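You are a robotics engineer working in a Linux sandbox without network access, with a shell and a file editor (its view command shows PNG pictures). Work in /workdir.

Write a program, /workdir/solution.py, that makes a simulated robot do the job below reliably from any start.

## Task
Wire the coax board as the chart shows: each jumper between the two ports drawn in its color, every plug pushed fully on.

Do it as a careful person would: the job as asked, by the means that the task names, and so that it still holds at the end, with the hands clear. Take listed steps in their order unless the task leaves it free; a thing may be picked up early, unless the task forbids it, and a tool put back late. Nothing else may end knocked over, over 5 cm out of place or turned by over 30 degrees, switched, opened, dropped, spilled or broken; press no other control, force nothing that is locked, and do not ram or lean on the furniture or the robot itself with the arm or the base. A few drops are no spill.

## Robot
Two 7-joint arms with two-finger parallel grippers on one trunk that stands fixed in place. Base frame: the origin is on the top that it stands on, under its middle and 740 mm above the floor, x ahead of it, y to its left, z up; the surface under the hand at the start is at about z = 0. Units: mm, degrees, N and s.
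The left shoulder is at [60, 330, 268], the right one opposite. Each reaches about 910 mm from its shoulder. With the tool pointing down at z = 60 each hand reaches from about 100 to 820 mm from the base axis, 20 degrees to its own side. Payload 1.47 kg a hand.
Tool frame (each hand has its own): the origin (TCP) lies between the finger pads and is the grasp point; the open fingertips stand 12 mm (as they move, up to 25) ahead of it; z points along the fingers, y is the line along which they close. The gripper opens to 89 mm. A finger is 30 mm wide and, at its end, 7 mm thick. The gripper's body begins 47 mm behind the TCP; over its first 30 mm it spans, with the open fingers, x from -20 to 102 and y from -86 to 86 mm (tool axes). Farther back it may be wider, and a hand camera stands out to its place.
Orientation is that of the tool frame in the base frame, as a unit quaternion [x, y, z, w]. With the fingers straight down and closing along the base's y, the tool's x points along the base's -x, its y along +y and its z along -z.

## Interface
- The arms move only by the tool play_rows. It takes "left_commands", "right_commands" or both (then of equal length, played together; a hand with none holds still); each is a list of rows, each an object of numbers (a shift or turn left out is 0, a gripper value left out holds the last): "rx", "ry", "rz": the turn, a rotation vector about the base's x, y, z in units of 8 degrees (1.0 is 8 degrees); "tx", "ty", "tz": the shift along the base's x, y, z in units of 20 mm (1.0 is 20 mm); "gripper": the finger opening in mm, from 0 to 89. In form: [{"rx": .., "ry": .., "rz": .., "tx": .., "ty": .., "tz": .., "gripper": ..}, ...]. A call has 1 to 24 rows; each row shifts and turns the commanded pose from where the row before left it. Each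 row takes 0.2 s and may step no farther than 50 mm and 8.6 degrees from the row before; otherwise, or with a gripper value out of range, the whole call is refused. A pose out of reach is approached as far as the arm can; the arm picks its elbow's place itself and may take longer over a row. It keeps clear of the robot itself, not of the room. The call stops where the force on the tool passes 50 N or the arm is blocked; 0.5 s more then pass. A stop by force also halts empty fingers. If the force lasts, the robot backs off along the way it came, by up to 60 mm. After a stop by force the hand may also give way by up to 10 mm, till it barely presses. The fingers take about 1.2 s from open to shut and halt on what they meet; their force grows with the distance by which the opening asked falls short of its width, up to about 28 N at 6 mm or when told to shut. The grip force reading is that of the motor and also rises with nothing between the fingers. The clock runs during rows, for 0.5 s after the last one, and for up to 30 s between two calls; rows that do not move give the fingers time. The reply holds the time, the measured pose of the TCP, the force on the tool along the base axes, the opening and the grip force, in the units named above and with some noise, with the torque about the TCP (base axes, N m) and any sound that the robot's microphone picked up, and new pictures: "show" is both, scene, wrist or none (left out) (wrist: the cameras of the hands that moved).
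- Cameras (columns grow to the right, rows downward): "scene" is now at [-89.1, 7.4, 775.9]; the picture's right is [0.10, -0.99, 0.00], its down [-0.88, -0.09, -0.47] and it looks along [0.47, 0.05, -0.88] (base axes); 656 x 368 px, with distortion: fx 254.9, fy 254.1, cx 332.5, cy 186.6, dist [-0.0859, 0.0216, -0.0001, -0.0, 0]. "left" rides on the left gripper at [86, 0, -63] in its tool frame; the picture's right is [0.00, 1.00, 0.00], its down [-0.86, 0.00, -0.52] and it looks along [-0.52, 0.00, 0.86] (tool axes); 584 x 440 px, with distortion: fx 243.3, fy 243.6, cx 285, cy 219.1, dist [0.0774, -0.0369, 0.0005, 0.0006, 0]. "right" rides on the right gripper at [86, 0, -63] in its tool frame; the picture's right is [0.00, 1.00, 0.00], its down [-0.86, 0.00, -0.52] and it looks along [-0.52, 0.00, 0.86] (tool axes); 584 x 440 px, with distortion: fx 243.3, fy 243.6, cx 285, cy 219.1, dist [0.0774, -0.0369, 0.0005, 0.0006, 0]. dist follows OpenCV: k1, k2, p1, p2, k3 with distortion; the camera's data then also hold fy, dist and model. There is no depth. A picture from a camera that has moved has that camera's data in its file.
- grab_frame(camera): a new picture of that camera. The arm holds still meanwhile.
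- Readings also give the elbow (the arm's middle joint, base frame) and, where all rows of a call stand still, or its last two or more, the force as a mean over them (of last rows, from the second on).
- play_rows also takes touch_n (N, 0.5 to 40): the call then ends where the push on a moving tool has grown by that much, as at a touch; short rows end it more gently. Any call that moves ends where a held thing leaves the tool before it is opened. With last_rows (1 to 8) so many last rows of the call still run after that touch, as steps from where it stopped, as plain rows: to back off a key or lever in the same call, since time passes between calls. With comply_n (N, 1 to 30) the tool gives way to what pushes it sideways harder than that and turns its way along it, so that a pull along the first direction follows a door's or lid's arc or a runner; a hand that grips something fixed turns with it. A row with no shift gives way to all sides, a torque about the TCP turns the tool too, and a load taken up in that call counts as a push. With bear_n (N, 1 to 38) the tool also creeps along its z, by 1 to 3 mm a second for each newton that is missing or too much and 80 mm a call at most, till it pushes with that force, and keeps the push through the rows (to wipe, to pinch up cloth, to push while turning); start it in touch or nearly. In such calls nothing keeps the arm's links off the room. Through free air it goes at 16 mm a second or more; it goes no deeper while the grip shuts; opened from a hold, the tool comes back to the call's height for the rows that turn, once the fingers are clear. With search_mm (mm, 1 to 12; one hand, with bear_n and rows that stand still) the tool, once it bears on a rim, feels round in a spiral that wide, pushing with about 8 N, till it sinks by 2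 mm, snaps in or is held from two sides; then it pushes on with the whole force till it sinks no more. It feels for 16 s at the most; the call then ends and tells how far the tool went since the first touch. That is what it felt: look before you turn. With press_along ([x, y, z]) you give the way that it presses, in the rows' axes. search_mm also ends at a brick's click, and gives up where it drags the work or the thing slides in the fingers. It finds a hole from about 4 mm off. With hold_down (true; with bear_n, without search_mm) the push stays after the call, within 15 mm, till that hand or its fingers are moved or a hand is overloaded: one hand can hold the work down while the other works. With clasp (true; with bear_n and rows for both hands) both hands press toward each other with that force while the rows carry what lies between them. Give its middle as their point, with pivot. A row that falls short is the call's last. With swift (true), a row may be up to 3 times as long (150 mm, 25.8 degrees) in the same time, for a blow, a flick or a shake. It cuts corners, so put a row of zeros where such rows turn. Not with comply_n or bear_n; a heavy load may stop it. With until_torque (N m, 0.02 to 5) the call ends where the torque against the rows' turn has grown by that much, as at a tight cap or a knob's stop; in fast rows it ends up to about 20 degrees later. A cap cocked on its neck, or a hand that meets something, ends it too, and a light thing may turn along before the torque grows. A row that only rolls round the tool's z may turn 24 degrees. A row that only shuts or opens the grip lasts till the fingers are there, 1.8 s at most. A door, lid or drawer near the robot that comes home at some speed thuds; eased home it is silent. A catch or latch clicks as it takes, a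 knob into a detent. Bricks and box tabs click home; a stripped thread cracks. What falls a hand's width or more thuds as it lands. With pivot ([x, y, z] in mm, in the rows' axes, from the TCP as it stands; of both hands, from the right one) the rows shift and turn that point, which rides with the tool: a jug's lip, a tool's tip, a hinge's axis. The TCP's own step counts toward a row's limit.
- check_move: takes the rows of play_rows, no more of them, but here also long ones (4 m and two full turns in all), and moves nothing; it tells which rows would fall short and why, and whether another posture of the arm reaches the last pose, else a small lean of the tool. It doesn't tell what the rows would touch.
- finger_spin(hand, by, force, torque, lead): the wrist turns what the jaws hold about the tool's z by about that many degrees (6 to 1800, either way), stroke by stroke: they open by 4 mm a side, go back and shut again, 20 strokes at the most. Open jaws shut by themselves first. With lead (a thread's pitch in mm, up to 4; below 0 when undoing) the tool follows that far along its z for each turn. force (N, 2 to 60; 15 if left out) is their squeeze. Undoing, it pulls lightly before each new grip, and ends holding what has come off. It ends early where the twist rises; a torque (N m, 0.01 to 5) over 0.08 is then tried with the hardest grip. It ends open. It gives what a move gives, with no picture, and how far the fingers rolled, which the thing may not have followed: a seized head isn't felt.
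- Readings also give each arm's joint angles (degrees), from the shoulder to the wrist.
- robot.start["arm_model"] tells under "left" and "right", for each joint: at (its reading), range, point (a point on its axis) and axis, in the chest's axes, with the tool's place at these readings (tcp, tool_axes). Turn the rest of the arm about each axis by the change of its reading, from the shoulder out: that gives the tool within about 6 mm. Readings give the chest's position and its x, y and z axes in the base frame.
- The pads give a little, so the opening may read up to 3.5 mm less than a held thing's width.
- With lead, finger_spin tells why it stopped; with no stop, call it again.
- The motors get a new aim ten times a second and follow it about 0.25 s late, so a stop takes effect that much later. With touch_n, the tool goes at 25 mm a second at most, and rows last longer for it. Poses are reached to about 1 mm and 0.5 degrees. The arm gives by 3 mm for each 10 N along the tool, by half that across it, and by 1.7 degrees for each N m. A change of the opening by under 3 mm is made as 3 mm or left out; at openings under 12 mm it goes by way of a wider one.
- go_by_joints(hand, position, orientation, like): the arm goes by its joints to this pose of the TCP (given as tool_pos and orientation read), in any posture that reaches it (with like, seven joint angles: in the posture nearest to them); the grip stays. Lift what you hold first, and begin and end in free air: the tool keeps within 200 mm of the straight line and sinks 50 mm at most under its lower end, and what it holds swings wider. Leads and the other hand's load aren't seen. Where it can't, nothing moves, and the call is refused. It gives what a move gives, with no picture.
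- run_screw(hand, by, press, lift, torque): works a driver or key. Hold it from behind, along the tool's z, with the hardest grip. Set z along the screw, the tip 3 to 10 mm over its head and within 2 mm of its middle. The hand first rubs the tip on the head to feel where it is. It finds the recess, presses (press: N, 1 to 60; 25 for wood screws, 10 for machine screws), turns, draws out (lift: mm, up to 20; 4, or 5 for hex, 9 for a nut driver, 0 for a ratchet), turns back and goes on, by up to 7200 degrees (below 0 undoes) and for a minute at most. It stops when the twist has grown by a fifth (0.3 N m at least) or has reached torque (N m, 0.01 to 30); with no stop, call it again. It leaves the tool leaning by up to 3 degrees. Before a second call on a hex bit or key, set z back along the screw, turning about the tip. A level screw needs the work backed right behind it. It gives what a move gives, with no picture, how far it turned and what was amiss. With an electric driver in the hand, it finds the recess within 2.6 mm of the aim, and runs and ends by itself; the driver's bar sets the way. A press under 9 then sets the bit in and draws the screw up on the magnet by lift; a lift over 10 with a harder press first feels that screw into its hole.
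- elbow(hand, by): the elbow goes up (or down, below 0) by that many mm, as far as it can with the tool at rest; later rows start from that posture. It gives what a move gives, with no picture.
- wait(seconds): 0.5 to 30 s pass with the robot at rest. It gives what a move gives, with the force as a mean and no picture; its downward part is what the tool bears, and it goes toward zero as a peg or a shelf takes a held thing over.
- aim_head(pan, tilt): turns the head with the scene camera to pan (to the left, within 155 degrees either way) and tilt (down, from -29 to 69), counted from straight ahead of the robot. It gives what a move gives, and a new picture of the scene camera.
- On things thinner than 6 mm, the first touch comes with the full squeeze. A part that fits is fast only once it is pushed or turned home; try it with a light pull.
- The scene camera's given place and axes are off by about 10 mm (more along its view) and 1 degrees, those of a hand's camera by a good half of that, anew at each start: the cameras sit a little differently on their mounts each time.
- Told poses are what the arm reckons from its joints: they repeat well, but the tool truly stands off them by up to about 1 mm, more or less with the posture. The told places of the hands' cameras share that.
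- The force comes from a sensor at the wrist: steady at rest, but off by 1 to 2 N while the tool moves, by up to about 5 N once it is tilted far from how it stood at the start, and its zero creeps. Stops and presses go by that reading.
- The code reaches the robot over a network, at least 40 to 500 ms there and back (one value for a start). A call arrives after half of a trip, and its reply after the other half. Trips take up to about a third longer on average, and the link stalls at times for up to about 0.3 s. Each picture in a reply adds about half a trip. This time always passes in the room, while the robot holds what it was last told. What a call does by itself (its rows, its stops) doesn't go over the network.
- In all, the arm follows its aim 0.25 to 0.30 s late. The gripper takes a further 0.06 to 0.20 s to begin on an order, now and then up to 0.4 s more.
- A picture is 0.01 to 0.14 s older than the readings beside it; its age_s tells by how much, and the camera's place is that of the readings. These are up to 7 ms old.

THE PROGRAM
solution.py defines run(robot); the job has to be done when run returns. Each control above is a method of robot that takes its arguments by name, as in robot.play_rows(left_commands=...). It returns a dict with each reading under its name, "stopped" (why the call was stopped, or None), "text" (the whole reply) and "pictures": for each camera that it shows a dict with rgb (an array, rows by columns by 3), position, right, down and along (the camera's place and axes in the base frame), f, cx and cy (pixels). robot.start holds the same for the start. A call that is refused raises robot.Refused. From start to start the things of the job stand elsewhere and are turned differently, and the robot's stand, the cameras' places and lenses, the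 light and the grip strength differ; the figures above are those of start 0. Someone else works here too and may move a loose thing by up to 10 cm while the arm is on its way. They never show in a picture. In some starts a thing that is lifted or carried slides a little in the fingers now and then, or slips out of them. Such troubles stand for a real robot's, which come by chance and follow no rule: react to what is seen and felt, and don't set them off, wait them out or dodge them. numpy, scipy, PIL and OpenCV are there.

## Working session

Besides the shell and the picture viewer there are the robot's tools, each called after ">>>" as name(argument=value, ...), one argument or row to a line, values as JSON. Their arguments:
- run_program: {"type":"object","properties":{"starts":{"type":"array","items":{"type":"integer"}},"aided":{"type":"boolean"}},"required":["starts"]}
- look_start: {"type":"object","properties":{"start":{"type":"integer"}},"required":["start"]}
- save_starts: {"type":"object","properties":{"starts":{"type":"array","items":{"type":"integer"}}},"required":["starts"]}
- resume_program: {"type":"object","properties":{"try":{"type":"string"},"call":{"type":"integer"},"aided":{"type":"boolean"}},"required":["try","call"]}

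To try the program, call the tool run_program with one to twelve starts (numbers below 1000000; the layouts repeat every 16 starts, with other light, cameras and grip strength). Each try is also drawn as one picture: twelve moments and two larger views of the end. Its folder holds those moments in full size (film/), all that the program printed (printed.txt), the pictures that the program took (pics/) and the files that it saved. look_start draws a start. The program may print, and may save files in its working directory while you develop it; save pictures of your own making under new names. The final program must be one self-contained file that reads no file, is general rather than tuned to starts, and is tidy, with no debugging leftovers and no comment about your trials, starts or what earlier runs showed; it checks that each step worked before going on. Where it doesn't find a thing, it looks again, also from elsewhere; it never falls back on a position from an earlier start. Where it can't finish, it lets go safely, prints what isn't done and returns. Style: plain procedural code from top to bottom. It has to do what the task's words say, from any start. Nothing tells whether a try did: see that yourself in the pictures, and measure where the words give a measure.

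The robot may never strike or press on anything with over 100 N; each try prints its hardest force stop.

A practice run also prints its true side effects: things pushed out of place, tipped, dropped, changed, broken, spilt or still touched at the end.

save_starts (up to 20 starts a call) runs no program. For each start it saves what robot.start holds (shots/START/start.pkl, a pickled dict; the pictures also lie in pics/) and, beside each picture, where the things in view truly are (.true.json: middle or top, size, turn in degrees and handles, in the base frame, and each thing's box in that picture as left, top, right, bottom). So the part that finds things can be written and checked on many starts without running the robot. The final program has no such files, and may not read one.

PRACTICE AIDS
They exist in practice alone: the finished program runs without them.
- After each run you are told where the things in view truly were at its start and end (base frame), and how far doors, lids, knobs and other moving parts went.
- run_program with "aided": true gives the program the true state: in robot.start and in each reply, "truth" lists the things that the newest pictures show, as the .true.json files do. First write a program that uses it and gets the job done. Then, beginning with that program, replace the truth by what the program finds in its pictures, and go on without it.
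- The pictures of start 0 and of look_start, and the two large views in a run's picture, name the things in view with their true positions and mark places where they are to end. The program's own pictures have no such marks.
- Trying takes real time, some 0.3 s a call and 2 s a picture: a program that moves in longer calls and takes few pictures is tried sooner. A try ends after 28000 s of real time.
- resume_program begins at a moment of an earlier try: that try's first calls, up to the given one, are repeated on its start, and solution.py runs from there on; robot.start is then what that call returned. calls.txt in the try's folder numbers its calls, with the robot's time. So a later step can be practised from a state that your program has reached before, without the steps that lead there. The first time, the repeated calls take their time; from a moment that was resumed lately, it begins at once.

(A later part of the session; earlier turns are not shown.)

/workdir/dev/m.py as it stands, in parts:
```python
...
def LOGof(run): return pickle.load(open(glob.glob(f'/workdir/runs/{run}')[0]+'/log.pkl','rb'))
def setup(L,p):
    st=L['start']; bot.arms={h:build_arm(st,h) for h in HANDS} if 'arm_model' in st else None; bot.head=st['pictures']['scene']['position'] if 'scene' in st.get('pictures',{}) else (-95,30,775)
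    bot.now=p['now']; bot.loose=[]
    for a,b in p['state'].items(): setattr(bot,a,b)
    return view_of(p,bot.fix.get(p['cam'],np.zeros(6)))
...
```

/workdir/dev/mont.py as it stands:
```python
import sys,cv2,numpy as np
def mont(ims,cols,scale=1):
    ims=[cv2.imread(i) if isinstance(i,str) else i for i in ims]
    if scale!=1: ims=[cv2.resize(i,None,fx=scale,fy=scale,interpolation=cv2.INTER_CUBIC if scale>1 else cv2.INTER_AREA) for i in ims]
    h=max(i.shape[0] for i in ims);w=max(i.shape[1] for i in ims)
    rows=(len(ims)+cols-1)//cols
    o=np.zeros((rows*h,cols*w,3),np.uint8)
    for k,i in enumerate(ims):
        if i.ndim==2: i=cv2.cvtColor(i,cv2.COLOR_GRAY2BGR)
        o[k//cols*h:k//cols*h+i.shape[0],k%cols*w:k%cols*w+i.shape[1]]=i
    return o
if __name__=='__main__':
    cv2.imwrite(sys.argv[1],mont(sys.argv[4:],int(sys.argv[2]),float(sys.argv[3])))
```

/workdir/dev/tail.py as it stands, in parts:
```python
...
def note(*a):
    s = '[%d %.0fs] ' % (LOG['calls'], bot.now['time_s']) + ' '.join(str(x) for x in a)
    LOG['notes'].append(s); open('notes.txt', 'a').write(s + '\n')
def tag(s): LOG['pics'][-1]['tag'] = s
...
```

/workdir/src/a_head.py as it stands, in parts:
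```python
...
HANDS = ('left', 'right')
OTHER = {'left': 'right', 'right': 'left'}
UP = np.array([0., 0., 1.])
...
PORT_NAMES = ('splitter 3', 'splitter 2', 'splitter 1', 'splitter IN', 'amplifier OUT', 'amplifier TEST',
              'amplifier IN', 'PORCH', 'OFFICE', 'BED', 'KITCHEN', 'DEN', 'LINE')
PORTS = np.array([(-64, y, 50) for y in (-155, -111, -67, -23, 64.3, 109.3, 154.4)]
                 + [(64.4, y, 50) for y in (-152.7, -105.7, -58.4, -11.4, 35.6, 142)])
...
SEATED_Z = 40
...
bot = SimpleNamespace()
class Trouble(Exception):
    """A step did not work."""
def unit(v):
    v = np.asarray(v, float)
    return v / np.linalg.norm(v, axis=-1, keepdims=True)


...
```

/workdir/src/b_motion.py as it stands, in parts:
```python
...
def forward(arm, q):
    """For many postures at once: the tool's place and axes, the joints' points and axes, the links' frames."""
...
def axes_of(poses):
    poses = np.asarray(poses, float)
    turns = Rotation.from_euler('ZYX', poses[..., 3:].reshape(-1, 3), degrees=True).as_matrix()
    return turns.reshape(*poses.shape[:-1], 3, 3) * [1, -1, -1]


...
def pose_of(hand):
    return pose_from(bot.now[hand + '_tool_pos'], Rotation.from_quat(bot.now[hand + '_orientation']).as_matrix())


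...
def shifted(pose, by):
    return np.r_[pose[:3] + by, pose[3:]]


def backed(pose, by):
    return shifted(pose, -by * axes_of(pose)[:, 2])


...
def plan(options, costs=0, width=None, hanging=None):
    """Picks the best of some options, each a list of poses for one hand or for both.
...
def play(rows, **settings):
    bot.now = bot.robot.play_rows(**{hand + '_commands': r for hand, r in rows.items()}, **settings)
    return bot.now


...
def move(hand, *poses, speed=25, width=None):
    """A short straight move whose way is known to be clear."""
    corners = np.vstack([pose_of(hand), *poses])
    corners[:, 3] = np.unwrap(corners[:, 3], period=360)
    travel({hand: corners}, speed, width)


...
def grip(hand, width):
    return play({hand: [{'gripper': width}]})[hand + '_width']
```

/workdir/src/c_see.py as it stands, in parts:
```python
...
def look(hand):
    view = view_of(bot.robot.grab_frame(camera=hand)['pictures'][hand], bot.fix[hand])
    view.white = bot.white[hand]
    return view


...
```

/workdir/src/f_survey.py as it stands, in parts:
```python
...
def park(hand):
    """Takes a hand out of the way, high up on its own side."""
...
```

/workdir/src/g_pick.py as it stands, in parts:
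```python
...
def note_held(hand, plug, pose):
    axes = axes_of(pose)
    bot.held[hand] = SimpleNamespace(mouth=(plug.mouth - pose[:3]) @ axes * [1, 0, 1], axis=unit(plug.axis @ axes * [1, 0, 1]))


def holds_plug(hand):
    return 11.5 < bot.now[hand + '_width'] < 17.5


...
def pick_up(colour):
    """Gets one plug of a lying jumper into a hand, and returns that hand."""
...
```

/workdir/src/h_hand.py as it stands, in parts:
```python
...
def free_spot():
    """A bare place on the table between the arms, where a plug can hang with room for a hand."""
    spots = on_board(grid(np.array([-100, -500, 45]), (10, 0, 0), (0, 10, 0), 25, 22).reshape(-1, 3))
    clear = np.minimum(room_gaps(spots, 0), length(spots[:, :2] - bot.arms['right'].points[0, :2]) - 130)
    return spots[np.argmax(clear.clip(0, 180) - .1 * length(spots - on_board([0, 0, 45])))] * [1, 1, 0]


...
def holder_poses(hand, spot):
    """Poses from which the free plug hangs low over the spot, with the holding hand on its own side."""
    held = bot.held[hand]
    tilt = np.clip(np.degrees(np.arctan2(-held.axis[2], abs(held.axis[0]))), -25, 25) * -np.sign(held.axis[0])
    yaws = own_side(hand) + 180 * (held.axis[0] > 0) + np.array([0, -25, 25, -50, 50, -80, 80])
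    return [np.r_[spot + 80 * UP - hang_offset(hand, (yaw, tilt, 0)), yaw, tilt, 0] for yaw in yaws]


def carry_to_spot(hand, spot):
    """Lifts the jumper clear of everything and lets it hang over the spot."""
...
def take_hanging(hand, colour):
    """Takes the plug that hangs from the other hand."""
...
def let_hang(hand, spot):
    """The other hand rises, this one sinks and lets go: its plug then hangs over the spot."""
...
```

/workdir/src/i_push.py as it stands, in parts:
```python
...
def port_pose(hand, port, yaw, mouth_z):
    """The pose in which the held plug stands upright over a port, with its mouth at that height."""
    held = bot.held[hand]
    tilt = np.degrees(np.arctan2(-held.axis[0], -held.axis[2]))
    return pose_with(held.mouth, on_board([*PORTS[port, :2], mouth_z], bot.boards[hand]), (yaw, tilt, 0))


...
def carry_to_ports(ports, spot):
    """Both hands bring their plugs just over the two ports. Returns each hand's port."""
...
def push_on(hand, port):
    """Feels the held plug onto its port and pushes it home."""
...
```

```bash
cd /workdir && cat src/f_survey.py src/g_pick.py src/h_hand.py src/i_push.py src/z_run.py dev/tail.py dev/m.py dev/v.py dev/build.sh
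```

```text
# ---------------------------------------------------------------- getting to know the room

def park(hand):
    """Takes a hand out of the way, high up on its own side."""
    base = bot.arms[hand].points[0] * [1, 1, 0]
    headings = (60, 75, 45) if hand == 'left' else (10, -5, 25)
    if any(length(pose_of(hand)[:3] - base - about_z(h) @ [330, 0, 420]) < 15 for h in headings):
        return
    reach(hand, [[np.r_[base + about_z(h) @ [330, 0, 420], h + turn, 0, 0]] for h in headings for turn in (-50, 0, 50)])


def find_board():
    score, board = max((match_board(view_of(p)) for p in bot.now['pictures'].values()), key=lambda match: match[0])
    for hand in HANDS:
        move(hand, np.r_[pose_of(hand)[:2], 420, pose_of(hand)[3:]], speed=45)
    for hand, target in (('right', (350, 150)), ('left', (350, 300)), ('right', (350, 0)), ('left', (250, 250))):
        if score > .9:
            break
        park(OTHER[hand])
        view = look_at(hand, np.r_[target, 0], (520,), range(0, 360, 30), (-10, 0))
        score, board = max((score, board), match_board(view), key=lambda match: match[0])
    if score < .7:
        raise Trouble('the board is not to be seen')
    bot.board = board


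def find_chart():
    """Places the chart and returns what it shows."""
    park('left')
    for distance, turn, tilt in ((350, 0, 25), (290, 0, 30), (330, 25, 15), (330, -25, 15), (430, 0, 10)):
        foot, axes = chart_frame(np.r_[on_board([200, 0, 0])[:2], bot.board[2]] if bot.chart is None else bot.chart)
        yaws = bearing(axes[:, 2]) + turn + np.array([0, -12, 12])
        try:
            view = look_at('right', foot + 170 * axes[:, 1], (distance,), yaws, (tilt, tilt - 15))
        except Trouble:
            continue
        score, chart = match_chart(view)
        if score > .45:
            bot.chart, bot.chart_view = chart, view
            wiring = read_chart(view, chart)
            if wiring:
                return wiring
    raise Trouble('the chart cannot be read')


def calibrate(hand):
    """Finds how a hand's camera sits on its mount, and where this hand has the ports."""
    pictures, yaws = [], []
    for count, (aside, distance, tilt) in enumerate(((100, 180, -5), (0, 175, 15), (-100, 175, 5), (-80, 160, -20),
                                                     (90, 150, -20), (-100, 150, -10), (0, 200, 0))):
        free = [yaw for yaw in range(0, 360, 15) if all(abs(wrap(yaw - used)) > 75 for used in yaws[-2:])]
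        try:
            view = look_at(hand, on_board([0, aside, 50]), (distance, distance + 30), free, (tilt, tilt + 15))
        except Trouble:
            continue
        pictures.append(view.picture)
        yaws.append(pose_of(hand)[3])
        if len(pictures) >= 3:
            values, agreeing = fit_camera(pictures, np.r_[bot.board, np.zeros(6)])
            if (agreeing >= 4).sum() >= 3:
                bot.board, bot.boards[hand], bot.fix[hand] = values[:3], values[:3], values[3:]
                bot.white[hand] = white_of([view_of(picture, values[3:]) for picture in pictures])
                return
    raise Trouble('the ports are not to be seen')


# ---------------------------------------------------------------- picking a jumper up

def search_table(colour):
    """Looks over the table till a plug of the colour shows; returns the hand that saw it and its place."""
    spots = [('right', -40, -330), ('left', 0, 330), ('left', 0, 0), ('left', -130, 300), ('right', -120, -230),
             ('left', 140, 330), ('right', 120, -330), ('left', 0, 540), ('right', 0, -480)]
    if bot.side.get(colour) == 'left':
        spots.insert(0, spots.pop(1))
    doubtful = []
    for hand, x, y in spots:
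        park(OTHER[hand])
        try:
            view = look_at(hand, on_board([x, y, 0]), (420, 360), range(0, 360, 30), (-15, 0))
        except Trouble:
            continue
        tag('survey ' + colour)
        for name in TINTS:
            for plug in lying_plugs(view, name):
                if any(length(plug.middle[:2] - top[:2]) < 45 for top in on_board(PORTS[sorted(bot.seated)])):
                    continue
                if plug.match > .68:
                    bot.side[name] = hand
                if name == colour and plug.match > .68:
                    yield hand, plug.middle
                elif name == colour:
                    doubtful.append((plug.match, hand, plug.middle))
    for _, hand, place in sorted(doubtful, key=lambda entry: -entry[0])[:4]:
        yield hand, place


def look_twice(hand, target):
    """Two close pictures of a place, taken a step apart."""
    options, costs = [], []
    for distance, tilt in ((200, -10), (200, 10), (230, 30), (230, -35)):
        for yaw in range(0, 360, 30):
            pose, step = view_pose(target, distance, yaw, tilt), 40 * toward(yaw + 90)
            options.append([shifted(pose, step), shifted(pose, -step)])
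            costs.append(.03 * abs(tilt + 10))
    chosen = options[reach(hand, options, costs, 89)]
    first = look(hand)
    tag('close')
    move(hand, chosen[1], speed=40)
    return [first, look(hand)]


def clutter(view, likes, plug):
    """How much of other cables and plugs lies where the fingers would take a plug."""
    aside = unit(np.cross(plug.axis, UP))
    area = grid(plug.mouth + 2 * plug.axis - 22 * aside - 3 * UP, 2 * plug.axis, 2 * aside, 18, 23)
    return np.mean([np.nan_to_num(sample(view, like, area))[:, np.abs(np.arange(23) - 11) > 5].mean() for like in likes])


def table_grasp(plug, yaw, tilt):
    """The pose in which the finger ends straddle a lying plug, just clear of what it lies on."""
    sine, cosine = np.sin(np.radians(tilt)), np.cos(np.radians(tilt))
    depth = 25 * cosine + 15.5 * abs(sine) - 6
    line = depth * np.array([sine, 0, cosine]) + np.arange(-45, 45)[:, None] * [cosine, 0, -sine]
    between = line[(np.abs(line[:, 0]) < 15.5) & (line[:, 2] < 25)].mean(0)
    return pose_with(between, plug.mouth + 18 * plug.axis, (yaw, tilt, 0))


def note_held(hand, plug, pose):
    axes = axes_of(pose)
    bot.held[hand] = SimpleNamespace(mouth=(plug.mouth - pose[:3]) @ axes * [1, 0, 1], axis=unit(plug.axis @ axes * [1, 0, 1]))


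def holds_plug(hand):
    return 11.5 < bot.now[hand + '_width'] < 17.5


def pick_at(hand, colour, place):
    """Takes a lying plug of the colour near a place. Tells whether there was one to take."""
    for _ in range(3):
        views = look_twice(hand, place)
        tag('close ' + colour)
        plugs = [plug for plug in plugs_in(views, colour, place, 190) if plug.match > .55 and abs(plug.axis[2]) < .7]
        note('close', colour, [(p.middle, p.axis, round(p.match, 2), round(p.fit, 2)) for p in plugs])
        if not plugs:
            return False
        likes = [likeness(views[1], name) for name in TINTS]
        options, costs, choices = [], [], []
        for plug in plugs:
            crowd = 250 * clutter(views[1], likes, plug) + .02 * length(plug.middle - place)
            for flipped in (0, 1):
                for tilt in (0, 20, -20, 35, -35, 48, -48):
                    grasp = table_grasp(plug, bearing(plug.axis) + 180 * (1 - flipped), tilt)
                    options.append([backed(grasp, 75), grasp])
                    costs.append(crowd + .08 * abs(tilt) + bot.tried.get(tuple(np.round(plug.middle / 20)), 0))
                    choices.append(plug)
        index = reach(hand, options, costs, 24)
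        plug, angles = choices[index], options[index][1][3:5]
        view = look(hand)
        tag('pregrasp')
        again = fit_plug([view], [likeness(view, colour)], plug, holds=((UP, 0, 3), (UP, 30, 3)))
        note('pregrasp', angles, again.middle - plug.middle, again.match, again.fit)
        place = plug.middle
        if again.match < .4 or length(again.middle - plug.middle) > 5:
            continue
        bot.tried[tuple(np.round(plug.middle / 20))] = bot.tried.get(tuple(np.round(plug.middle / 20)), 0) + 6
        grasp = table_grasp(again, *angles)
        move(hand, backed(grasp, 20))
        play({hand: rows_through(hand, [backed(grasp, back) for back in (15, 10, 6, 3, 0)])}, touch_n=7)
        short = pose_of(hand)[2] - grasp[2]
        if bot.now['stopped']:
            move(hand, backed(pose_of(hand), 1))
        if short < 3.5:
            grip(hand, 0)
            note('picked', short, bot.now[hand + '_width'], bot.now[hand + '_finger_force'])
            if holds_plug(hand):
                note_held(hand, again, pose_of(hand))
                return True
            grip(hand, 26)
        move(hand, backed(grasp, 75))
    return False


def pick_up(colour):
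    """Gets one plug of a lying jumper into a hand, and returns that hand."""
    for hand, place in search_table(colour):
        for taker in (hand, OTHER[hand]):
            try:
                park(OTHER[taker])
                if pick_at(taker, colour, place):
                    return taker
                break
            except Trouble as trouble:
                note('pick', taker, trouble)
                grip(taker, 30)
    raise Trouble('the jumper was not found or could not be taken')


# ---------------------------------------------------------------- from hand to hand

def free_spot():
    """A bare place on the table between the arms, where a plug can hang with room for a hand."""
    spots = on_board(grid(np.array([-100, -500, 45]), (10, 0, 0), (0, 10, 0), 25, 22).reshape(-1, 3))
    clear = np.minimum(room_gaps(spots, 0), length(spots[:, :2] - bot.arms['right'].points[0, :2]) - 130)
    return spots[np.argmax(clear.clip(0, 180) - .1 * length(spots - on_board([0, 0, 45])))] * [1, 1, 0]


def own_side(hand):
    """The bearing from the free spot on which a hand keeps out of the other's way."""
    return 80 if hand == 'left' else -80


def hang_offset(hand, angles):
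    """Where the free plug hangs from the tool's origin, when a hand holds the other plug."""
    axes, held = axes_of([0, 0, 0, *angles]), bot.held[hand]
    axis = axes @ held.axis
    outward = unit(axes[:, 0] * [1, 1, 0]) * np.sign(held.axis[0])
    return axes @ held.mouth + 19 * axis + 60 * outward - (300 - 45 * axis[2]) * UP


def holder_poses(hand, spot):
    """Poses from which the free plug hangs low over the spot, with the holding hand on its own side."""
    held = bot.held[hand]
    tilt = np.clip(np.degrees(np.arctan2(-held.axis[2], abs(held.axis[0]))), -25, 25) * -np.sign(held.axis[0])
    yaws = own_side(hand) + 180 * (held.axis[0] > 0) + np.array([0, -25, 25, -50, 50, -80, 80])
    return [np.r_[spot + 80 * UP - hang_offset(hand, (yaw, tilt, 0)), yaw, tilt, 0] for yaw in yaws]


def carry_to_spot(hand, spot):
    """Lifts the jumper clear of everything and lets it hang over the spot."""
    now, options, costs = pose_of(hand), [], []
    base = bot.arms[hand].points[0] * [1, 1, 0]
    outward = now[:3] * [1, 1, 0] - base
    for rank, goal in enumerate(holder_poses(hand, spot)):
        for radius, ahead in ((0, 0), (260, 0), (340, 0), (260, 90), (340, -60)):
            place = base + unit(outward) * max(length(outward), radius)
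            middle = (place + goal[:3] * [1, 1, 0]) / 2 + [ahead, 0, 470]
            yaw = now[3] + wrap(goal[3] - now[3]) / 2
            options.append({hand: [backed(now, 50), np.r_[place + 200 * UP, now[3], now[4] / 2, 0],
                                   np.r_[place + 470 * UP, now[3], 0, 0], np.r_[middle, now[3], 0, 0],
                                   np.r_[goal[:2], 470, goal[3:]], goal]})
            costs.append(.5 * ((rank + 1) // 2))
    travel(plan(options, costs, hanging=(3, 5))[1], 32)


def cable_balls(holder, plug_place):
    top = pose_of(holder)[:3]
    return [(*(plug_place + (top - plug_place) * [k ** 3, k ** 3, k]), 14) for k in np.arange(0, .9, .08)]


def hang_views(hand, holder, target, distance):
    """Two pictures of a hanging plug, from the hand's own side and with the bare table behind it."""
    options, costs = [], []
    for turn in range(-75, 76, 15):
        for sense in (-1, 1):
            yaws = own_side(hand) + turn + sense * np.array([-32, -16, 0, 16, 32])
            options.append([view_pose(target, distance, yaw, 20, -5) for yaw in yaws])
            sights = np.array([[target - d * (toward(yaw) + .67 * UP) for d in np.arange(0, 1.5 * target[2], 15)]
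                               for yaw in yaws[[0, -1]]])
            costs.append(.015 * abs(turn) + 3 * (room_gaps(sights, 0).min(1) < 22).sum())
    bot.loose = cable_balls(holder, target)
    try:
        chosen = options[reach(hand, options, costs, 89)]
    finally:
        bot.loose = []
    bot.now = bot.robot.wait(seconds=1.5)
    first = look(hand)
    tag('hang1')
    move(hand, *chosen[1:], speed=40)
    return [first, look(hand)], chosen[2][3]


def hold_pose(plug, yaw):
    """The pose in which a hand holds an upright plug for pushing it on."""
    lean = Rotation.align_vectors([plug.axis], [UP])[0].as_matrix()
    axes = lean @ axes_of([0, 0, 0, yaw, HOLD_TILT, 0])
    return pose_from(plug.mouth - axes @ HOLD_MOUTH, axes)


def take_hanging(hand, colour):
    """Takes the plug that hangs from the other hand."""
    holder = OTHER[hand]
    target = pose_of(holder)[:3] + hang_offset(holder, pose_of(holder)[3:])
    distance = 200
    for _ in range(7):
        views, yaw = hang_views(hand, holder, target, distance)
        tag('hang2')
        if not holds_plug(holder):
            raise Trouble('the jumper slipped from the hand')
        plugs = plugs_in(views, colour, target, 130)
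        note('hang', hand, target, pose_of(holder), [(p.middle, p.axis, round(p.match, 2), round(p.fit, 2)) for p in plugs])
        if not plugs or plugs[0].axis[2] < .9 or plugs[0].mouth[2] < 15:
            move(holder, shifted(pose_of(holder), 25 * UP), speed=10)
            target, distance = (plugs[0].middle if plugs else target) + 25 * UP, 230
            continue
        plug, distance = plugs[0], 190
        if length(plug.middle - target) > 55:
            target = plug.middle
            continue
        target = plug.middle
        yaws = yaw + np.array([0, -15, 15, -30, 30, -45, 45])
        options = [{hand: [shifted(pose, 55 * toward(y) + 25 * UP), pose, shifted(pose, 60 * UP)]}
                   for y in yaws for pose in [hold_pose(plug, y)]]
        index, corners = plan(options, .01 * np.abs(yaws - own_side(hand)), 46)
        travel({hand: corners[hand][:2]}, 35, 46)
        views.append(look(hand))
        tag('hang3')
        again = fit_plug(views, [likeness(view, colour) for view in views], plug)
        note('hang3', again.middle - plug.middle, again.axis, again.match, again.fit)
        if again.fit < .6 or length(again.middle - plug.middle) > 2:
            continue
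        grasp = hold_pose(again, yaws[index])
        move(hand, shifted(grasp, 25 * toward(yaws[index])), grasp, speed=12)
        look(hand); tag('before close')
        grip(hand, 0)
        note('took', bot.now[hand + '_width'], pose_of(hand) - grasp)
        if holds_plug(hand):
            note_held(hand, again, pose_of(hand))
            look(hand); tag('held')
            return
        grip(hand, 46)
        move(hand, shifted(grasp, 55 * toward(yaws[index]) + 25 * UP))
    raise Trouble('the hanging plug could not be taken')


def let_hang(hand, spot):
    """The other hand rises, this one sinks and lets go: its plug then hangs over the spot."""
    keeper, now, options = OTHER[hand], pose_of(hand), []
    low, flipped = pose_of(keeper), bot.held[hand].axis[0] > 0
    for top in holder_poses(keeper, spot):
        for turn in (0, -30, 30):
            away = own_side(hand) + turn
            angles = away + 180 * flipped, -30 if flipped else 30, 0
            end = np.r_[spot + 55 * toward(away) + 125 * UP, angles]
            options.append({
                hand: [now, np.r_[spot + 105 * toward(away) + 250 * UP, angles], end, shifted(end, 70 * toward(away))],
                keeper: [shifted(low, 50 * UP), np.r_[spot + 90 * toward(top[3]) + 240 * UP, top[3:]], top, top]})
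    costs = [.015 * abs(wrap(o[keeper][-1][3] - own_side(keeper))) for o in options]
    corners = plan(options, costs)[1]
    travel({h: c[:4] for h, c in corners.items()}, 30)
    if not holds_plug(keeper):
        raise Trouble('the plug slipped from the hand')
    grip(hand, 60)
    bot.held[hand] = None
    move(hand, corners[hand][4], speed=20)


# ---------------------------------------------------------------- pushing the plugs on

def port_pose(hand, port, yaw, mouth_z):
    """The pose in which the held plug stands upright over a port, with its mouth at that height."""
    held = bot.held[hand]
    tilt = np.degrees(np.arctan2(-held.axis[0], -held.axis[2]))
    return pose_with(held.mouth, on_board([*PORTS[port, :2], mouth_z], bot.boards[hand]), (yaw, tilt, 0))


def roomy_yaws(hand, port):
    """The few bearings from which a hand has most room at a port."""
    yaws, balls = own_side(hand) + np.arange(-120, 121, 15), hand_balls(26)
    poses = np.array([port_pose(hand, port, yaw, SEATED_Z) for yaw in yaws])
    gaps = room_gaps(poses[:, None, :3] + balls[:, :3] @ axes_of(poses).transpose(0, 2, 1), balls[:, 3])
    cost = np.exp(-gaps / 12).sum(1) + .02 * np.abs(yaws - own_side(hand)) + 99 * (gaps.min(1) < 0)
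    return yaws[np.argsort(cost)[:7]]


def carry_to_ports(ports, spot):
    """Both hands bring their plugs just over the two ports. Returns each hand's port."""
    options, choices = [], []
    for pair in (dict(zip(HANDS, ports)), dict(zip(HANDS, ports[::-1]))):
        ways = {}
        for hand, port in pair.items():
            now, ways[hand] = pose_of(hand), []
            for yaw in roomy_yaws(hand, port):
                over = port_pose(hand, port, yaw, 68)
                ways[hand].append([shifted(now, 50 * UP * (now[2] < 200)),
                                   np.r_[spot + 80 * toward(own_side(hand)) + 240 * UP, now[3], over[4:]],
                                   np.r_[over[:2] + 20 * toward(yaw)[:2], 240, over[3:]], over,
                                   port_pose(hand, port, yaw, SEATED_Z)])
        options += [{'left': left, 'right': right} for left in ways['left'] for right in ways['right']]
        choices += [pair] * (len(options) - len(choices))
    index, corners = plan(options, width=26)
    note('ports', choices[index], corners['left'][-1], corners['right'][-1])
    travel({hand: c[:4] for hand, c in corners.items()}, 32)
    for hand in HANDS: look(hand); tag('high')
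    travel({hand: c[3:5] for hand, c in corners.items()}, 20)
    return choices[index]


def push_on(hand, port):
    """Feels the held plug onto its port and pushes it home."""
    look(hand); tag('over')
    yaw = pose_of(hand)[3]
    move(hand, port_pose(hand, port, yaw, 53), speed=8)
    reply = play({hand: [{}] * 3}, bear_n=25, search_mm=5, press_along=[0, 0, -1])
    note('push', hand, port, (pose_of(hand) - port_pose(hand, port, yaw, SEATED_Z)), reply[hand + '_contact_force'], reply.get('heard'), [l[:150] for l in reply['text'].split('\n') if not l.startswith(('left', 'right', 'chest', 'head', 'time'))])
    look(hand); tag('pushed')
    bot.seated[port] = True


def wire(colour, ports):
    spot = free_spot()
    first = pick_up(colour)
    carry_to_spot(first, spot)
    take_hanging(OTHER[first], colour)
    let_hang(first, spot)
    take_hanging(first, colour)
    port_of = carry_to_ports(ports, spot)
    for hand in HANDS:
        push_on(hand, port_of[hand])
    for hand in HANDS:
        grip(hand, 28)
        bot.held[hand] = None
        move(hand, backed(pose_of(hand), 90), speed=20)
        look(hand); tag('left it')
    for hand in HANDS:
        park(hand)


def run(robot):
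    bot.robot, bot.now, bot.head = robot, robot.start, robot.start['pictures']['scene']['position']
    bot.arms = {hand: build_arm(robot.start, hand) for hand in HANDS}
    bot.fix, bot.white = {hand: np.zeros(6) for hand in HANDS}, {hand: np.zeros(2) for hand in HANDS}
    bot.board, bot.chart, bot.loose = None, None, []
    bot.boards, bot.seated, bot.side, bot.tried, bot.held = {}, {}, {}, {}, dict.fromkeys(HANDS)
    find_board()
    wiring = find_chart()
    for hand in ('right', 'left'):
        calibrate(hand)
        note('cal', bot.board, bot.fix[hand][:3], np.degrees(bot.fix[hand][3:]))
        park(hand)
    bot.chart = match_chart(view_of(bot.chart_view.picture, bot.fix['right']))[1]
    for colour in sorted(wiring, key=lambda name: -PORTS[min(wiring[name]), 1])[:2]:
        wire(colour, wiring[colour])


# ---- development harness
import pickle as _pk, time as _tm, traceback as _tb
np.set_printoptions(precision=2, suppress=True, linewidth=200)
LOG = dict(pics=[], notes=[], truth={}, calls=0, replies=[])
def note(*a):
    s = '[%d %.0fs] ' % (LOG['calls'], bot.now['time_s']) + ' '.join(str(x) for x in a)
    LOG['notes'].append(s); open('notes.txt', 'a').write(s + '\n')
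def tag(s): LOG['pics'][-1]['tag'] = s
class _Spy:
    def __init__(self, robot): self._r = robot; self.start = robot.start; self.Refused = robot.Refused
    def __getattr__(self, name):
        f = getattr(self._r, name)
        def g(**k):
            r = f(**k); LOG['calls'] += 1
            LOG['replies'].append((LOG['calls'], name, {a: b for a, b in k.items() if 'commands' not in a}, {a: b for a, b in r.items() if a != 'pictures'}))
            if r.get('stopped') or r.get('heard'): note(name, 'stopped:', r.get('stopped'), 'heard:', r.get('heard'))
            for c, p in (r.get('pictures') or {}).items():
                LOG['pics'].append(dict(p, cam=c, call=LOG['calls'], truth=r.get('truth'), tag='', now={a: b for a, b in bot.now.items() if a not in ('pictures', 'text', 'truth')},
                                        state={a: _pk.loads(_pk.dumps(getattr(bot, a, None))) for a in ('fix', 'board', 'boards', 'chart', 'seated', 'white', 'held')}))
            for t in r.get('truth') or []: LOG['truth'][(t['name'], tuple(np.round(np.array(t['centre']) / 5)))] = t
            return r
        return g
_run = run
def run(robot):
    t = _tm.process_time()
    try: _run(_Spy(robot))
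    except Exception: note(_tb.format_exc()); print('EXC', _tb.format_exc()[-300:])
    finally:
        LOG['start'] = {a: b for a, b in robot.start.items()}
        note('cpu', round(_tm.process_time() - t)); _pk.dump(LOG, open('log.pkl', 'wb'))
import sys,glob,pickle,time; sys.path.insert(0,'/workdir/dev')
exec(''.join(open(f).read() for f in sorted(glob.glob('/workdir/src/[a-y]_*.py'))))
from cam import pics,load
from mont import mont
np.set_printoptions(precision=2,suppress=True,linewidth=170)
def u8(im): return np.nan_to_num(im).clip(0,255).astype(np.uint8)[:,:,::-1].copy()
def LOGof(run): return pickle.load(open(glob.glob(f'/workdir/runs/{run}')[0]+'/log.pkl','rb'))
def setup(L,p):
    st=L['start']; bot.arms={h:build_arm(st,h) for h in HANDS} if 'arm_model' in st else None; bot.head=st['pictures']['scene']['position'] if 'scene' in st.get('pictures',{}) else (-95,30,775)
    bot.now=p['now']; bot.loose=[]
    for a,b in p['state'].items(): setattr(bot,a,b)
    return view_of(p,bot.fix.get(p['cam'],np.zeros(6)))
def lab(im,s):
    im=np.ascontiguousarray(im); cv2.putText(im,str(s),(3,16),0,0.6,(0,255,255),2); return im
def draw_plug(im,v,plug,sc=1,col=(255,0,255)):
    for u in project(v,outline(v,plug)[0]): cv2.circle(im,tuple(np.round((u+.5)*sc).astype(int).tolist()),1,col,-1)
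def crop(v,plug,half=30,sc=4):
    im=cv2.resize(u8(v.rgb),None,fx=sc,fy=sc,interpolation=cv2.INTER_CUBIC); draw_plug(im,v,plug,sc)
    u=project(v,plug.mouth+22*plug.axis)*sc; r=int(half*v.f/length(v.place-plug.mouth)*sc)
    return cv2.resize(cv2.getRectSubPix(im,(2*r,2*r),tuple(map(float,u))),(300,300),interpolation=cv2.INTER_AREA)
from m import *
L=LOGof(sys.argv[1]); P=L['pics']; idx=eval(sys.argv[4]) if len(sys.argv)>4 else range(len(P))
cv2.imwrite('/workdir/dev/a.png',mont([lab(u8(P[k]['rgb']),f"{k%len(P)} c{P[k]['call']} {P[k]['cam'][0]} {P[k]['tag']}") for k in idx],int(sys.argv[2]),float(sys.argv[3]))); print(len(P))
cd /workdir; cat src/[a-z]_*.py > solution.py; [ "$1" = final ] || cat dev/tail.py >> solution.py; python3 -c "import ast;ast.parse(open('solution.py').read())"
```

```bash
cd /workdir && cat runs/013_start1/notes.txt | cut -c1-400; ls runs/013_start1; cd dev; python3 v.py 013_start1 5 0.55 "range(12,33)"
```

```text
[11 27s] cal [315.38 247.54  -0.15] [-0.03  0.31 -6.76] [-0.05  0.07  0.  ]
[19 51s] cal [316.07 248.67   0.06] [-0.67 -1.69 -3.28] [ 0.48  0.34 -0.38]
[27 68s] close orange [(array([181.76, -28.3 ,   8.08]), array([-0.2 , -0.98,  0.02]), np.float32(1.0), np.float64(0.99)), (array([135.  , -18.92,   8.29]), array([-0.2 , -0.98,  0.02]), np.float32(1.0), np.float64(0.92))]
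[30 80s] pregrasp [78.61  0.  ] [0.42 0.62 0.01] 0.909293 1.0
[33 85s] picked 0.13338227596421248 14.8 27.1
[42 114s] hang left [ 316.65 -131.12   79.7 ] [ 327.2  -191.3   397.2   -80.1     1.14   -0.06] [(array([ 330.4 , -109.6 ,   57.88]), array([-0.1 ,  0.03,  1.  ]), np.float32(0.89), np.float64(0.98))]
[44 118s] hang3 [ 0.07 -0.15 -0.07] [-0.1   0.03  0.99] 0.88775456 0.9607843137254902
[47 123s] took 14.4 [ 0.45 -0.13 -0.39  0.17  0.18 -0.05]
[56 141s] hang right [ 315.6  -131.15   80.37] [326.6  -68.6  352.9   80.06  24.77   0.14] [(array([ 315.24, -139.87,   65.92]), array([-0.12, -0.06,  0.99]), np.float32(0.91), np.float64(0.99))]
[58 144s] hang3 [ 0.11 -0.04  0.35] [-0.12 -0.06  0.99] 0.90203875 0.9673202614379085
[61 149s] took 14.0 [-0.05 -0.13 -0.57  0.02 -0.08  0.16]
[62 149s] ports {'left': 6, 'right': 12} [254.95 409.52  74.05  65.    38.16   0.  ] [379.54 382.32  73.94 -95.    37.93   0.  ]
[70 164s] play_rows stopped: stopped in row 3 (left hand): it sank and bears again, or is held from two sides; the commanded pose is now the measured one heard: snap
[70 169s] push left 6 [ 0.98  1.61 -0.65 -0.36  2.15 -0.04] [0.4, 0.0, 0.4] snap ['the left tool went since the first touch: [0.5, 0.9, -7.9]', 'heard: snap', 'stopped in row 3 (left hand): it sank and bears again, or is held from two sides; the commanded pose is now the measured one']
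[74 171s] play_rows stopped: stopped in row 3 (right hand): it sank and bears again, or is held from two sides; the commanded pose is now the measured one heard: snap
[74 180s] push right 12 [-0.21 -2.02 -0.74 -0.14  4.22 -0.32] [0.5, -0.3, 0.6] snap ['the right tool went since the first touch: [-0.1, -2.0, -7.7]', 'heard: snap', 'stopped in row 3 (right hand): it sank and bears again, or is held from two sides; the commanded pose is now the measured one']
[93 216s] close white [(array([298.09, 516.49,   7.7 ]), array([0.48, 0.88, 0.03]), np.float32(0.98), np.float64(0.95)), (array([339.83, 492.89,   7.3 ]), array([0.49, 0.87, 0.  ]), np.float32(1.0), np.float64(0.9))]
[95 224s] pregrasp [61.56  0.  ] [0.82 0.34 0.  ] 0.95279783 0.9607843137254902
[98 229s] picked 0.029643142239685005 14.8 27.2
[98 229s] Traceback (most recent call last):
  File "solution.py", line 1229, in run
    try: _run(_Spy(robot))
         ~~~~^^^^^^^^^^^^^
  File "solution.py", line 1201, in run
    wire(colour, wiring[colour])
    ~~~~^^^^^^^^^^^^^^^^^^^^^^^^
  File "solution.py", line 1171, in wire
    carry_to_spot(first, spot)
    ~~~~~~~~~~~~~^^^^^^^^^^^^^
  File "solution.py", line 1011, in carry_to_spot
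    travel(plan(options, costs, hanging=(3, 5))[1], 32)
           ~~~~^^^^^^^^^^^^^^^^^^^^^^^^^^^^^^^^
  File "solution.py", line 315, in plan
    raise Trouble('there is no clear way')
<run_path>.Trouble: there is no clear way

[98 229s] cpu 15
calls.txt
film
film.png
log.pkl
notes.txt
pics
printed.txt
solution.py
34
```

View /workdir/dev/a.png

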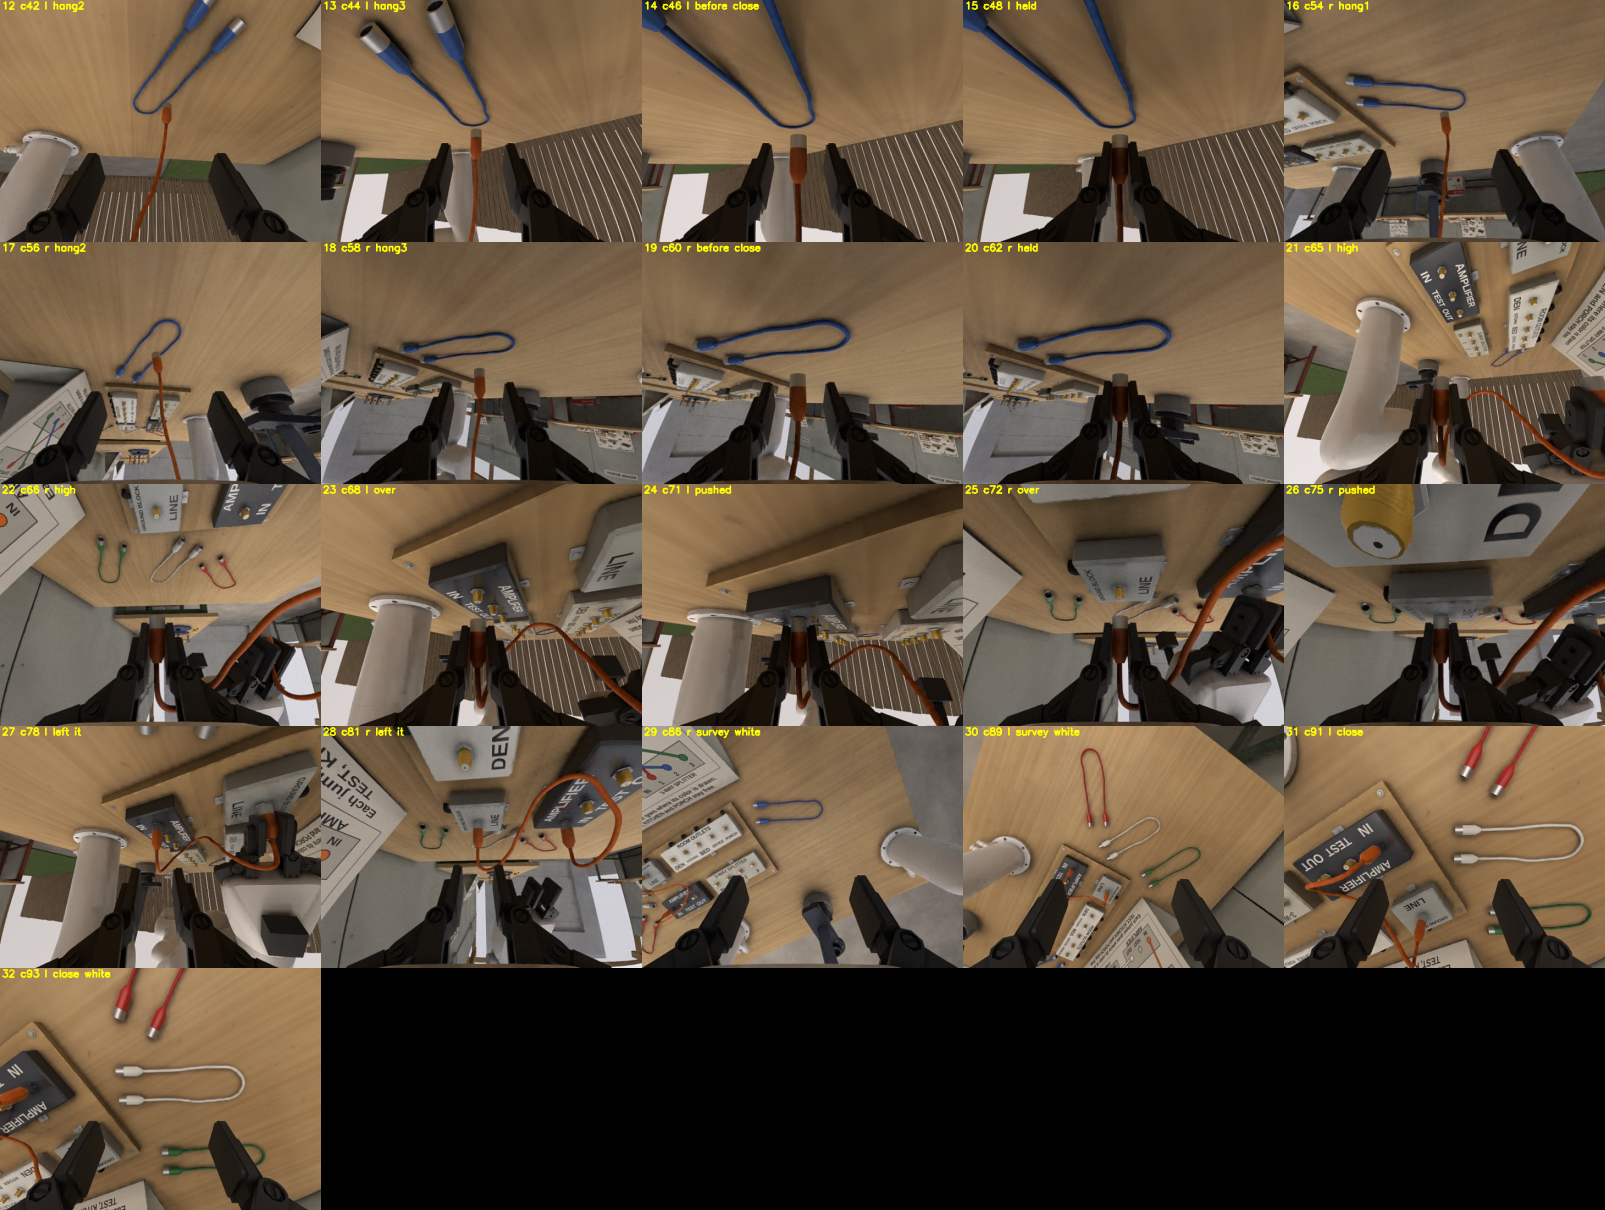

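View /workdir/runs/013_start1/film.png

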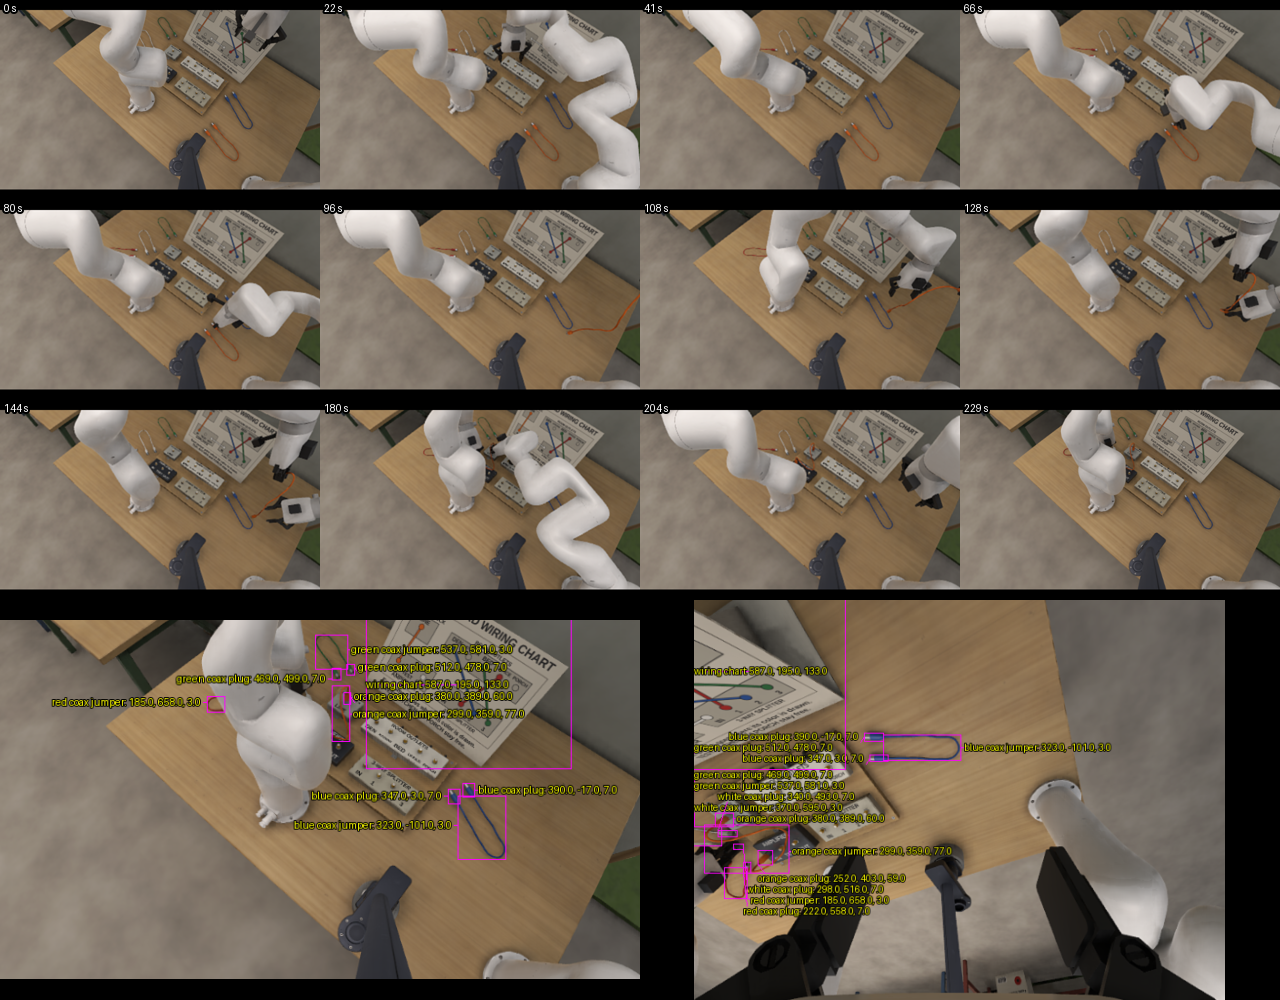

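```bash
cd /workdir/dev && cat > t10.py <<'E'
from m import *
L=LOGof('013_start1'); setup(L,L['pics'][-1]); bot.now=L['replies'][-1][3]
for h in HANDS: print(h,pose_of(h),bot.now[h+'_joint angles'])
bot.held['left']=SimpleNamespace(mouth=np.array([-18,0,19.]),axis=np.array([1.,0,0]))
spot=free_spot(); print(spot)
for g in holder_poses('left',spot): print(g)
_bg=body_gaps
def body_gaps(hand,postures,width):
    g=_bg(hand,postures,width)
    if len(g)>1:
        global G,Q; G=g; Q=postures[hand]
    return g
travel=lambda *a,**k:None
try: carry_to_spot('left',spot)
except Trouble as t: print(t)
print(G.shape)
for k in range(0,min(len(G),200),4): print(k,forward(bot.arms['left'],Q[k:k+1])[0][0],np.degrees(Q[k]).round(),G[k].min().round(),G[k].argmin())
E
python3 t10.py | head -60
```

```text
left [298.8  516.5   26.8   61.49   0.08  -0.35] [-9.5, -5.1, -30.2, 162.9, -6.1, 21.6, 27.6]
right [ 359.5  -190.5   419.4   -25.29    0.03    0.11] [83.2, -36.0, -36.2, 108.7, -20.7, 100.9, 73.7]
[ 316.44 -131.33    0.  ]
[327.04 -71.26 399.   260.     0.     0.  ]
[351.43 -81.37 399.   235.     0.     0.  ]
[300.66 -72.41 399.   285.     0.     0.  ]
[ 369.27 -100.83  399.    210.      0.      0.  ]
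[277.23 -84.61 399.   310.     0.     0.  ]
[ 377.44 -131.33  399.    180.      0.      0.  ]
[ 259.12 -110.47  399.    340.      0.      0.  ]
there is no clear wayTraceback (most recent call last):
  File "/workdir/dev/t10.py", line 16, in <module>
    print(G.shape)
          ^
NameError: name 'G' is not defined. Did you mean: 'g'?
```

```bash
cd /workdir && python3 - <<'E'
import re
def sub(f,a,b):
    s=open(f).read(); assert s.count(a)==1,(f,a,s.count(a)); open(f,'w').write(s.replace(a,b))
sub('src/f_survey.py',"else (10, -5, 25)","else (-20, -35, -8)")
sub('src/f_survey.py','''def find_board():''','''def withdraw(hand):
    """Opens a hand and, if it is low, draws it back from whatever is between its fingers."""
    bot.held[hand] = None
    if bot.now[hand + '_width'] < 25:
        grip(hand, 28)
    now = pose_of(hand)
    if now[2] < 140:
        options = [{hand: [backed(now, back), shifted(backed(now, back), rise * UP)]}
                   for back, rise in ((70, 50), (40, 80), (15, 100))]
        travel(plan(options, (0, 2, 4))[1], 20)


def find_board():''')
sub('src/g_pick.py','''def note_held(hand, plug, pose):
    axes = axes_of(pose)
    bot.held[hand] = SimpleNamespace(mouth=(plug.mouth - pose[:3]) @ axes * [1, 0, 1], axis=unit(plug.axis @ axes * [1, 0, 1]))
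''','''def note_held(hand, plug, ready):
    """Remembers how a plug sits in a hand, and whether it can be pushed on like that."""
    pose = pose_of(hand)
    flat = axes_of(pose) * [1, 0, 1]
    bot.held[hand] = SimpleNamespace(mouth=(plug.mouth - pose[:3]) @ flat, axis=unit(plug.axis @ flat), ready=ready, port=None)
''')
sub('src/g_pick.py',"note_held(hand, again, pose_of(hand))","note_held(hand, again, False)")
sub('src/h_hand.py',"note_held(hand, again, pose_of(hand))","note_held(hand, again, True)")
sub('src/h_hand.py',"            look(hand); tag('held')\n","            look(hand); tag('held ' + colour)\n")
sub('src/h_hand.py',"        look(hand); tag('before close')\n","")
sub('src/h_hand.py',"60 * outward - (300 - 45 * axis[2]) * UP","75 * outward - (318 - 45 * axis[2]) * UP")
sub('src/h_hand.py',"spot + 80 * UP - hang_offset","spot + 70 * UP - hang_offset")
s=open('src/i_push.py').read()
s=s[:s.index('def push_on')]
s=s.replace("240 * UP","275 * UP").replace("[:2], 240, over","[:2], 275, over").replace("    for hand in HANDS: look(hand); tag('high')\n","")
s+='''def push_on(hand, port):
    """Feels the held plug onto its port and pushes till it snaps home."""
    look(hand); tag('over')
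    yaw, held = pose_of(hand)[3], bot.held[hand]
    for force, search, lean in ((25, 5, 1), (37, 5, 2), (37, 8, 6), (37, 8, -2)):
        above = port_pose(hand, port, yaw, 53, lean)
        move(hand, np.r_[pose_of(hand)[:2], above[2], pose_of(hand)[3:]], above, speed=8)
        held.port = port
        heard = play({hand: [{}] * 3}, bear_n=force, search_mm=search, press_along=[0, 0, -1]).get('heard')
        note('push', hand, port, force, pose_of(hand) - port_pose(hand, port, yaw, SEATED_Z), bot.now[hand + '_width'], heard, bot.now['text'].split('first touch:')[-1][:20])
        look(hand); tag('pushed')
        if 'snap' in str(heard):
            bot.seated.add(port)
            return
        if not holds_plug(hand):
            break
    held.ready = False
    raise Trouble('the plug does not go on ' + PORT_NAMES[port])


def pull_off(hand):
    """Draws a held plug up off its port."""
    held = bot.held[hand]
    move(hand, shifted(pose_of(hand), 30 * UP), speed=4)
    bot.seated.discard(held.port)
    held.port = None


def regroup():
    """After a mishap: takes stock of what the hands still hold and gets them clear of the board."""
    for hand in HANDS:
        if bot.held[hand] is None or not holds_plug(hand):
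            withdraw(hand)
        elif bot.held[hand].port is not None:
            pull_off(hand)
    if all(bot.held.values()) and max(pose_of(hand)[2] for hand in HANDS) < 230:
        travel(plan([{hand: [np.r_[pose_of(hand)[:2], 275, pose_of(hand)[3:]]] for hand in HANDS}])[1], 20)
    for hand in HANDS:
        if bot.held[hand] is None:
            park(hand)


def wire(colour, ports):
    """Takes a jumper to its ports, going on from what the hands hold."""
    spot = free_spot()
    if not any(bot.held.values()):
        pick_up(colour)
    for hand in HANDS:
        if bot.held[hand] is None:
            carry_to_spot(OTHER[hand], spot)
            take_hanging(hand, colour)
    for hand in HANDS:
        if not bot.held[hand].ready:
            let_hang(hand, spot)
            take_hanging(hand, colour)
    port_of = carry_to_ports(ports, spot)
    for hand in HANDS:
        push_on(hand, port_of[hand])
    for hand in HANDS:
        withdraw(hand)
        look(hand); tag('left it ' + colour)


'''
s=s.replace('''def port_pose(hand, port, yaw, mouth_z):''','''def port_pose(hand, port, yaw, mouth_z, lean=0):''').replace("(yaw, tilt, 0))\n\n\ndef roomy","(yaw, tilt - lean, 0))\n\n\ndef roomy")
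open('src/i_push.py','w').write(s)
s=open('src/z_run.py').read()
s=s.replace("bot.boards, bot.seated, bot.side, bot.tried, bot.held = {}, {}, {}, {},","bot.boards, bot.seated, bot.side, bot.tried, bot.held = {}, set(), {}, {},")
s=s[:s.index("    for colour in sorted")]+'''    for colour in sorted(wiring, key=lambda name: -PORTS[min(wiring[name]), 1]):
        for _ in range(5):
            try:
                regroup()
                wire(colour, wiring[colour])
                break
            except Trouble as trouble:
                note('TROUBLE', colour, trouble, _tb.format_exc().count('') and [f.name for f in _tb.extract_tb(trouble.__traceback__)])
                print(colour, trouble)
        else:
            return
    regroup()
'''
open('src/z_run.py','w').write(s)
E
sh dev/build.sh; ls shots/0 shots/0/pics; cat shots/0/pics/*scene.true.json | head -c 1200; ls shots
```

```text
shots/0:
pics
start.pkl

shots/0/pics:
000_left.json
000_left.png
000_left.true.json
000_right.json
000_right.png
000_right.true.json
000_scene.json
000_scene.png
000_scene.true.json
{"time_s": 0.0, "things": [{"name": "orange coax jumper", "centre": [111.0, -65.0, 3.0], "corners": [[75.0, -123.0, 2.0], [108.0, -132.0, 2.0], [159.0, 9.0, 7.0], [113.0, 23.0, 7.0]], "top_z": 7.0, "box": [337, 234, 390, 266]}, {"name": "orange coax plug", "centre": [119.0, 41.0, 7.0], "size": [15.0, 15.0, 38.0], "yaw": 60.0, "tilt": 90, "foot_top_z": [0.0, 15.0], "box": [324, 242, 337, 250]}, {"name": "orange coax plug", "centre": [165.0, 27.0, 7.0], "size": [15.0, 15.0, 38.0], "yaw": 13.0, "tilt": 90, "foot_top_z": [0.0, 15.0], "box": [331, 228, 343, 236]}, {"name": "white coax jumper", "centre": [653.0, 476.0, 3.0], "corners": [[594.0, 411.0, 7.0], [636.0, 390.0, 7.0], [699.0, 528.0, 2.0], [663.0,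 540.0, 2.0]], "top_z": 7.0, "box": [228, 104, 260, 123]}, {"name": "white coax plug", "centre": [585.0, 394.0, 7.0], "size": [15.0, 15.0, 38.0], "yaw": -17.0, "tilt": 90, "foot_top_z": [0.0, 15.0], "box": [252, 122, 261, 128]}, {"name": "white coax plug", "centre": [628.0, 373.0, 7.0], "size": [15.0, 15.0, 38.0], "yaw": 148.0, "tilt": 90, "foot_top_z": [0.0, 15.0], "box": [260, 115, 269, 121]}, {"name": "red coax jumper", "centre": [399.0, 529.0, 3.0], "corners": [[349.0, 456.0, 7.0], 0
1
10
11
12
13
14
15
2
3
4
5
6
7
8
9
```

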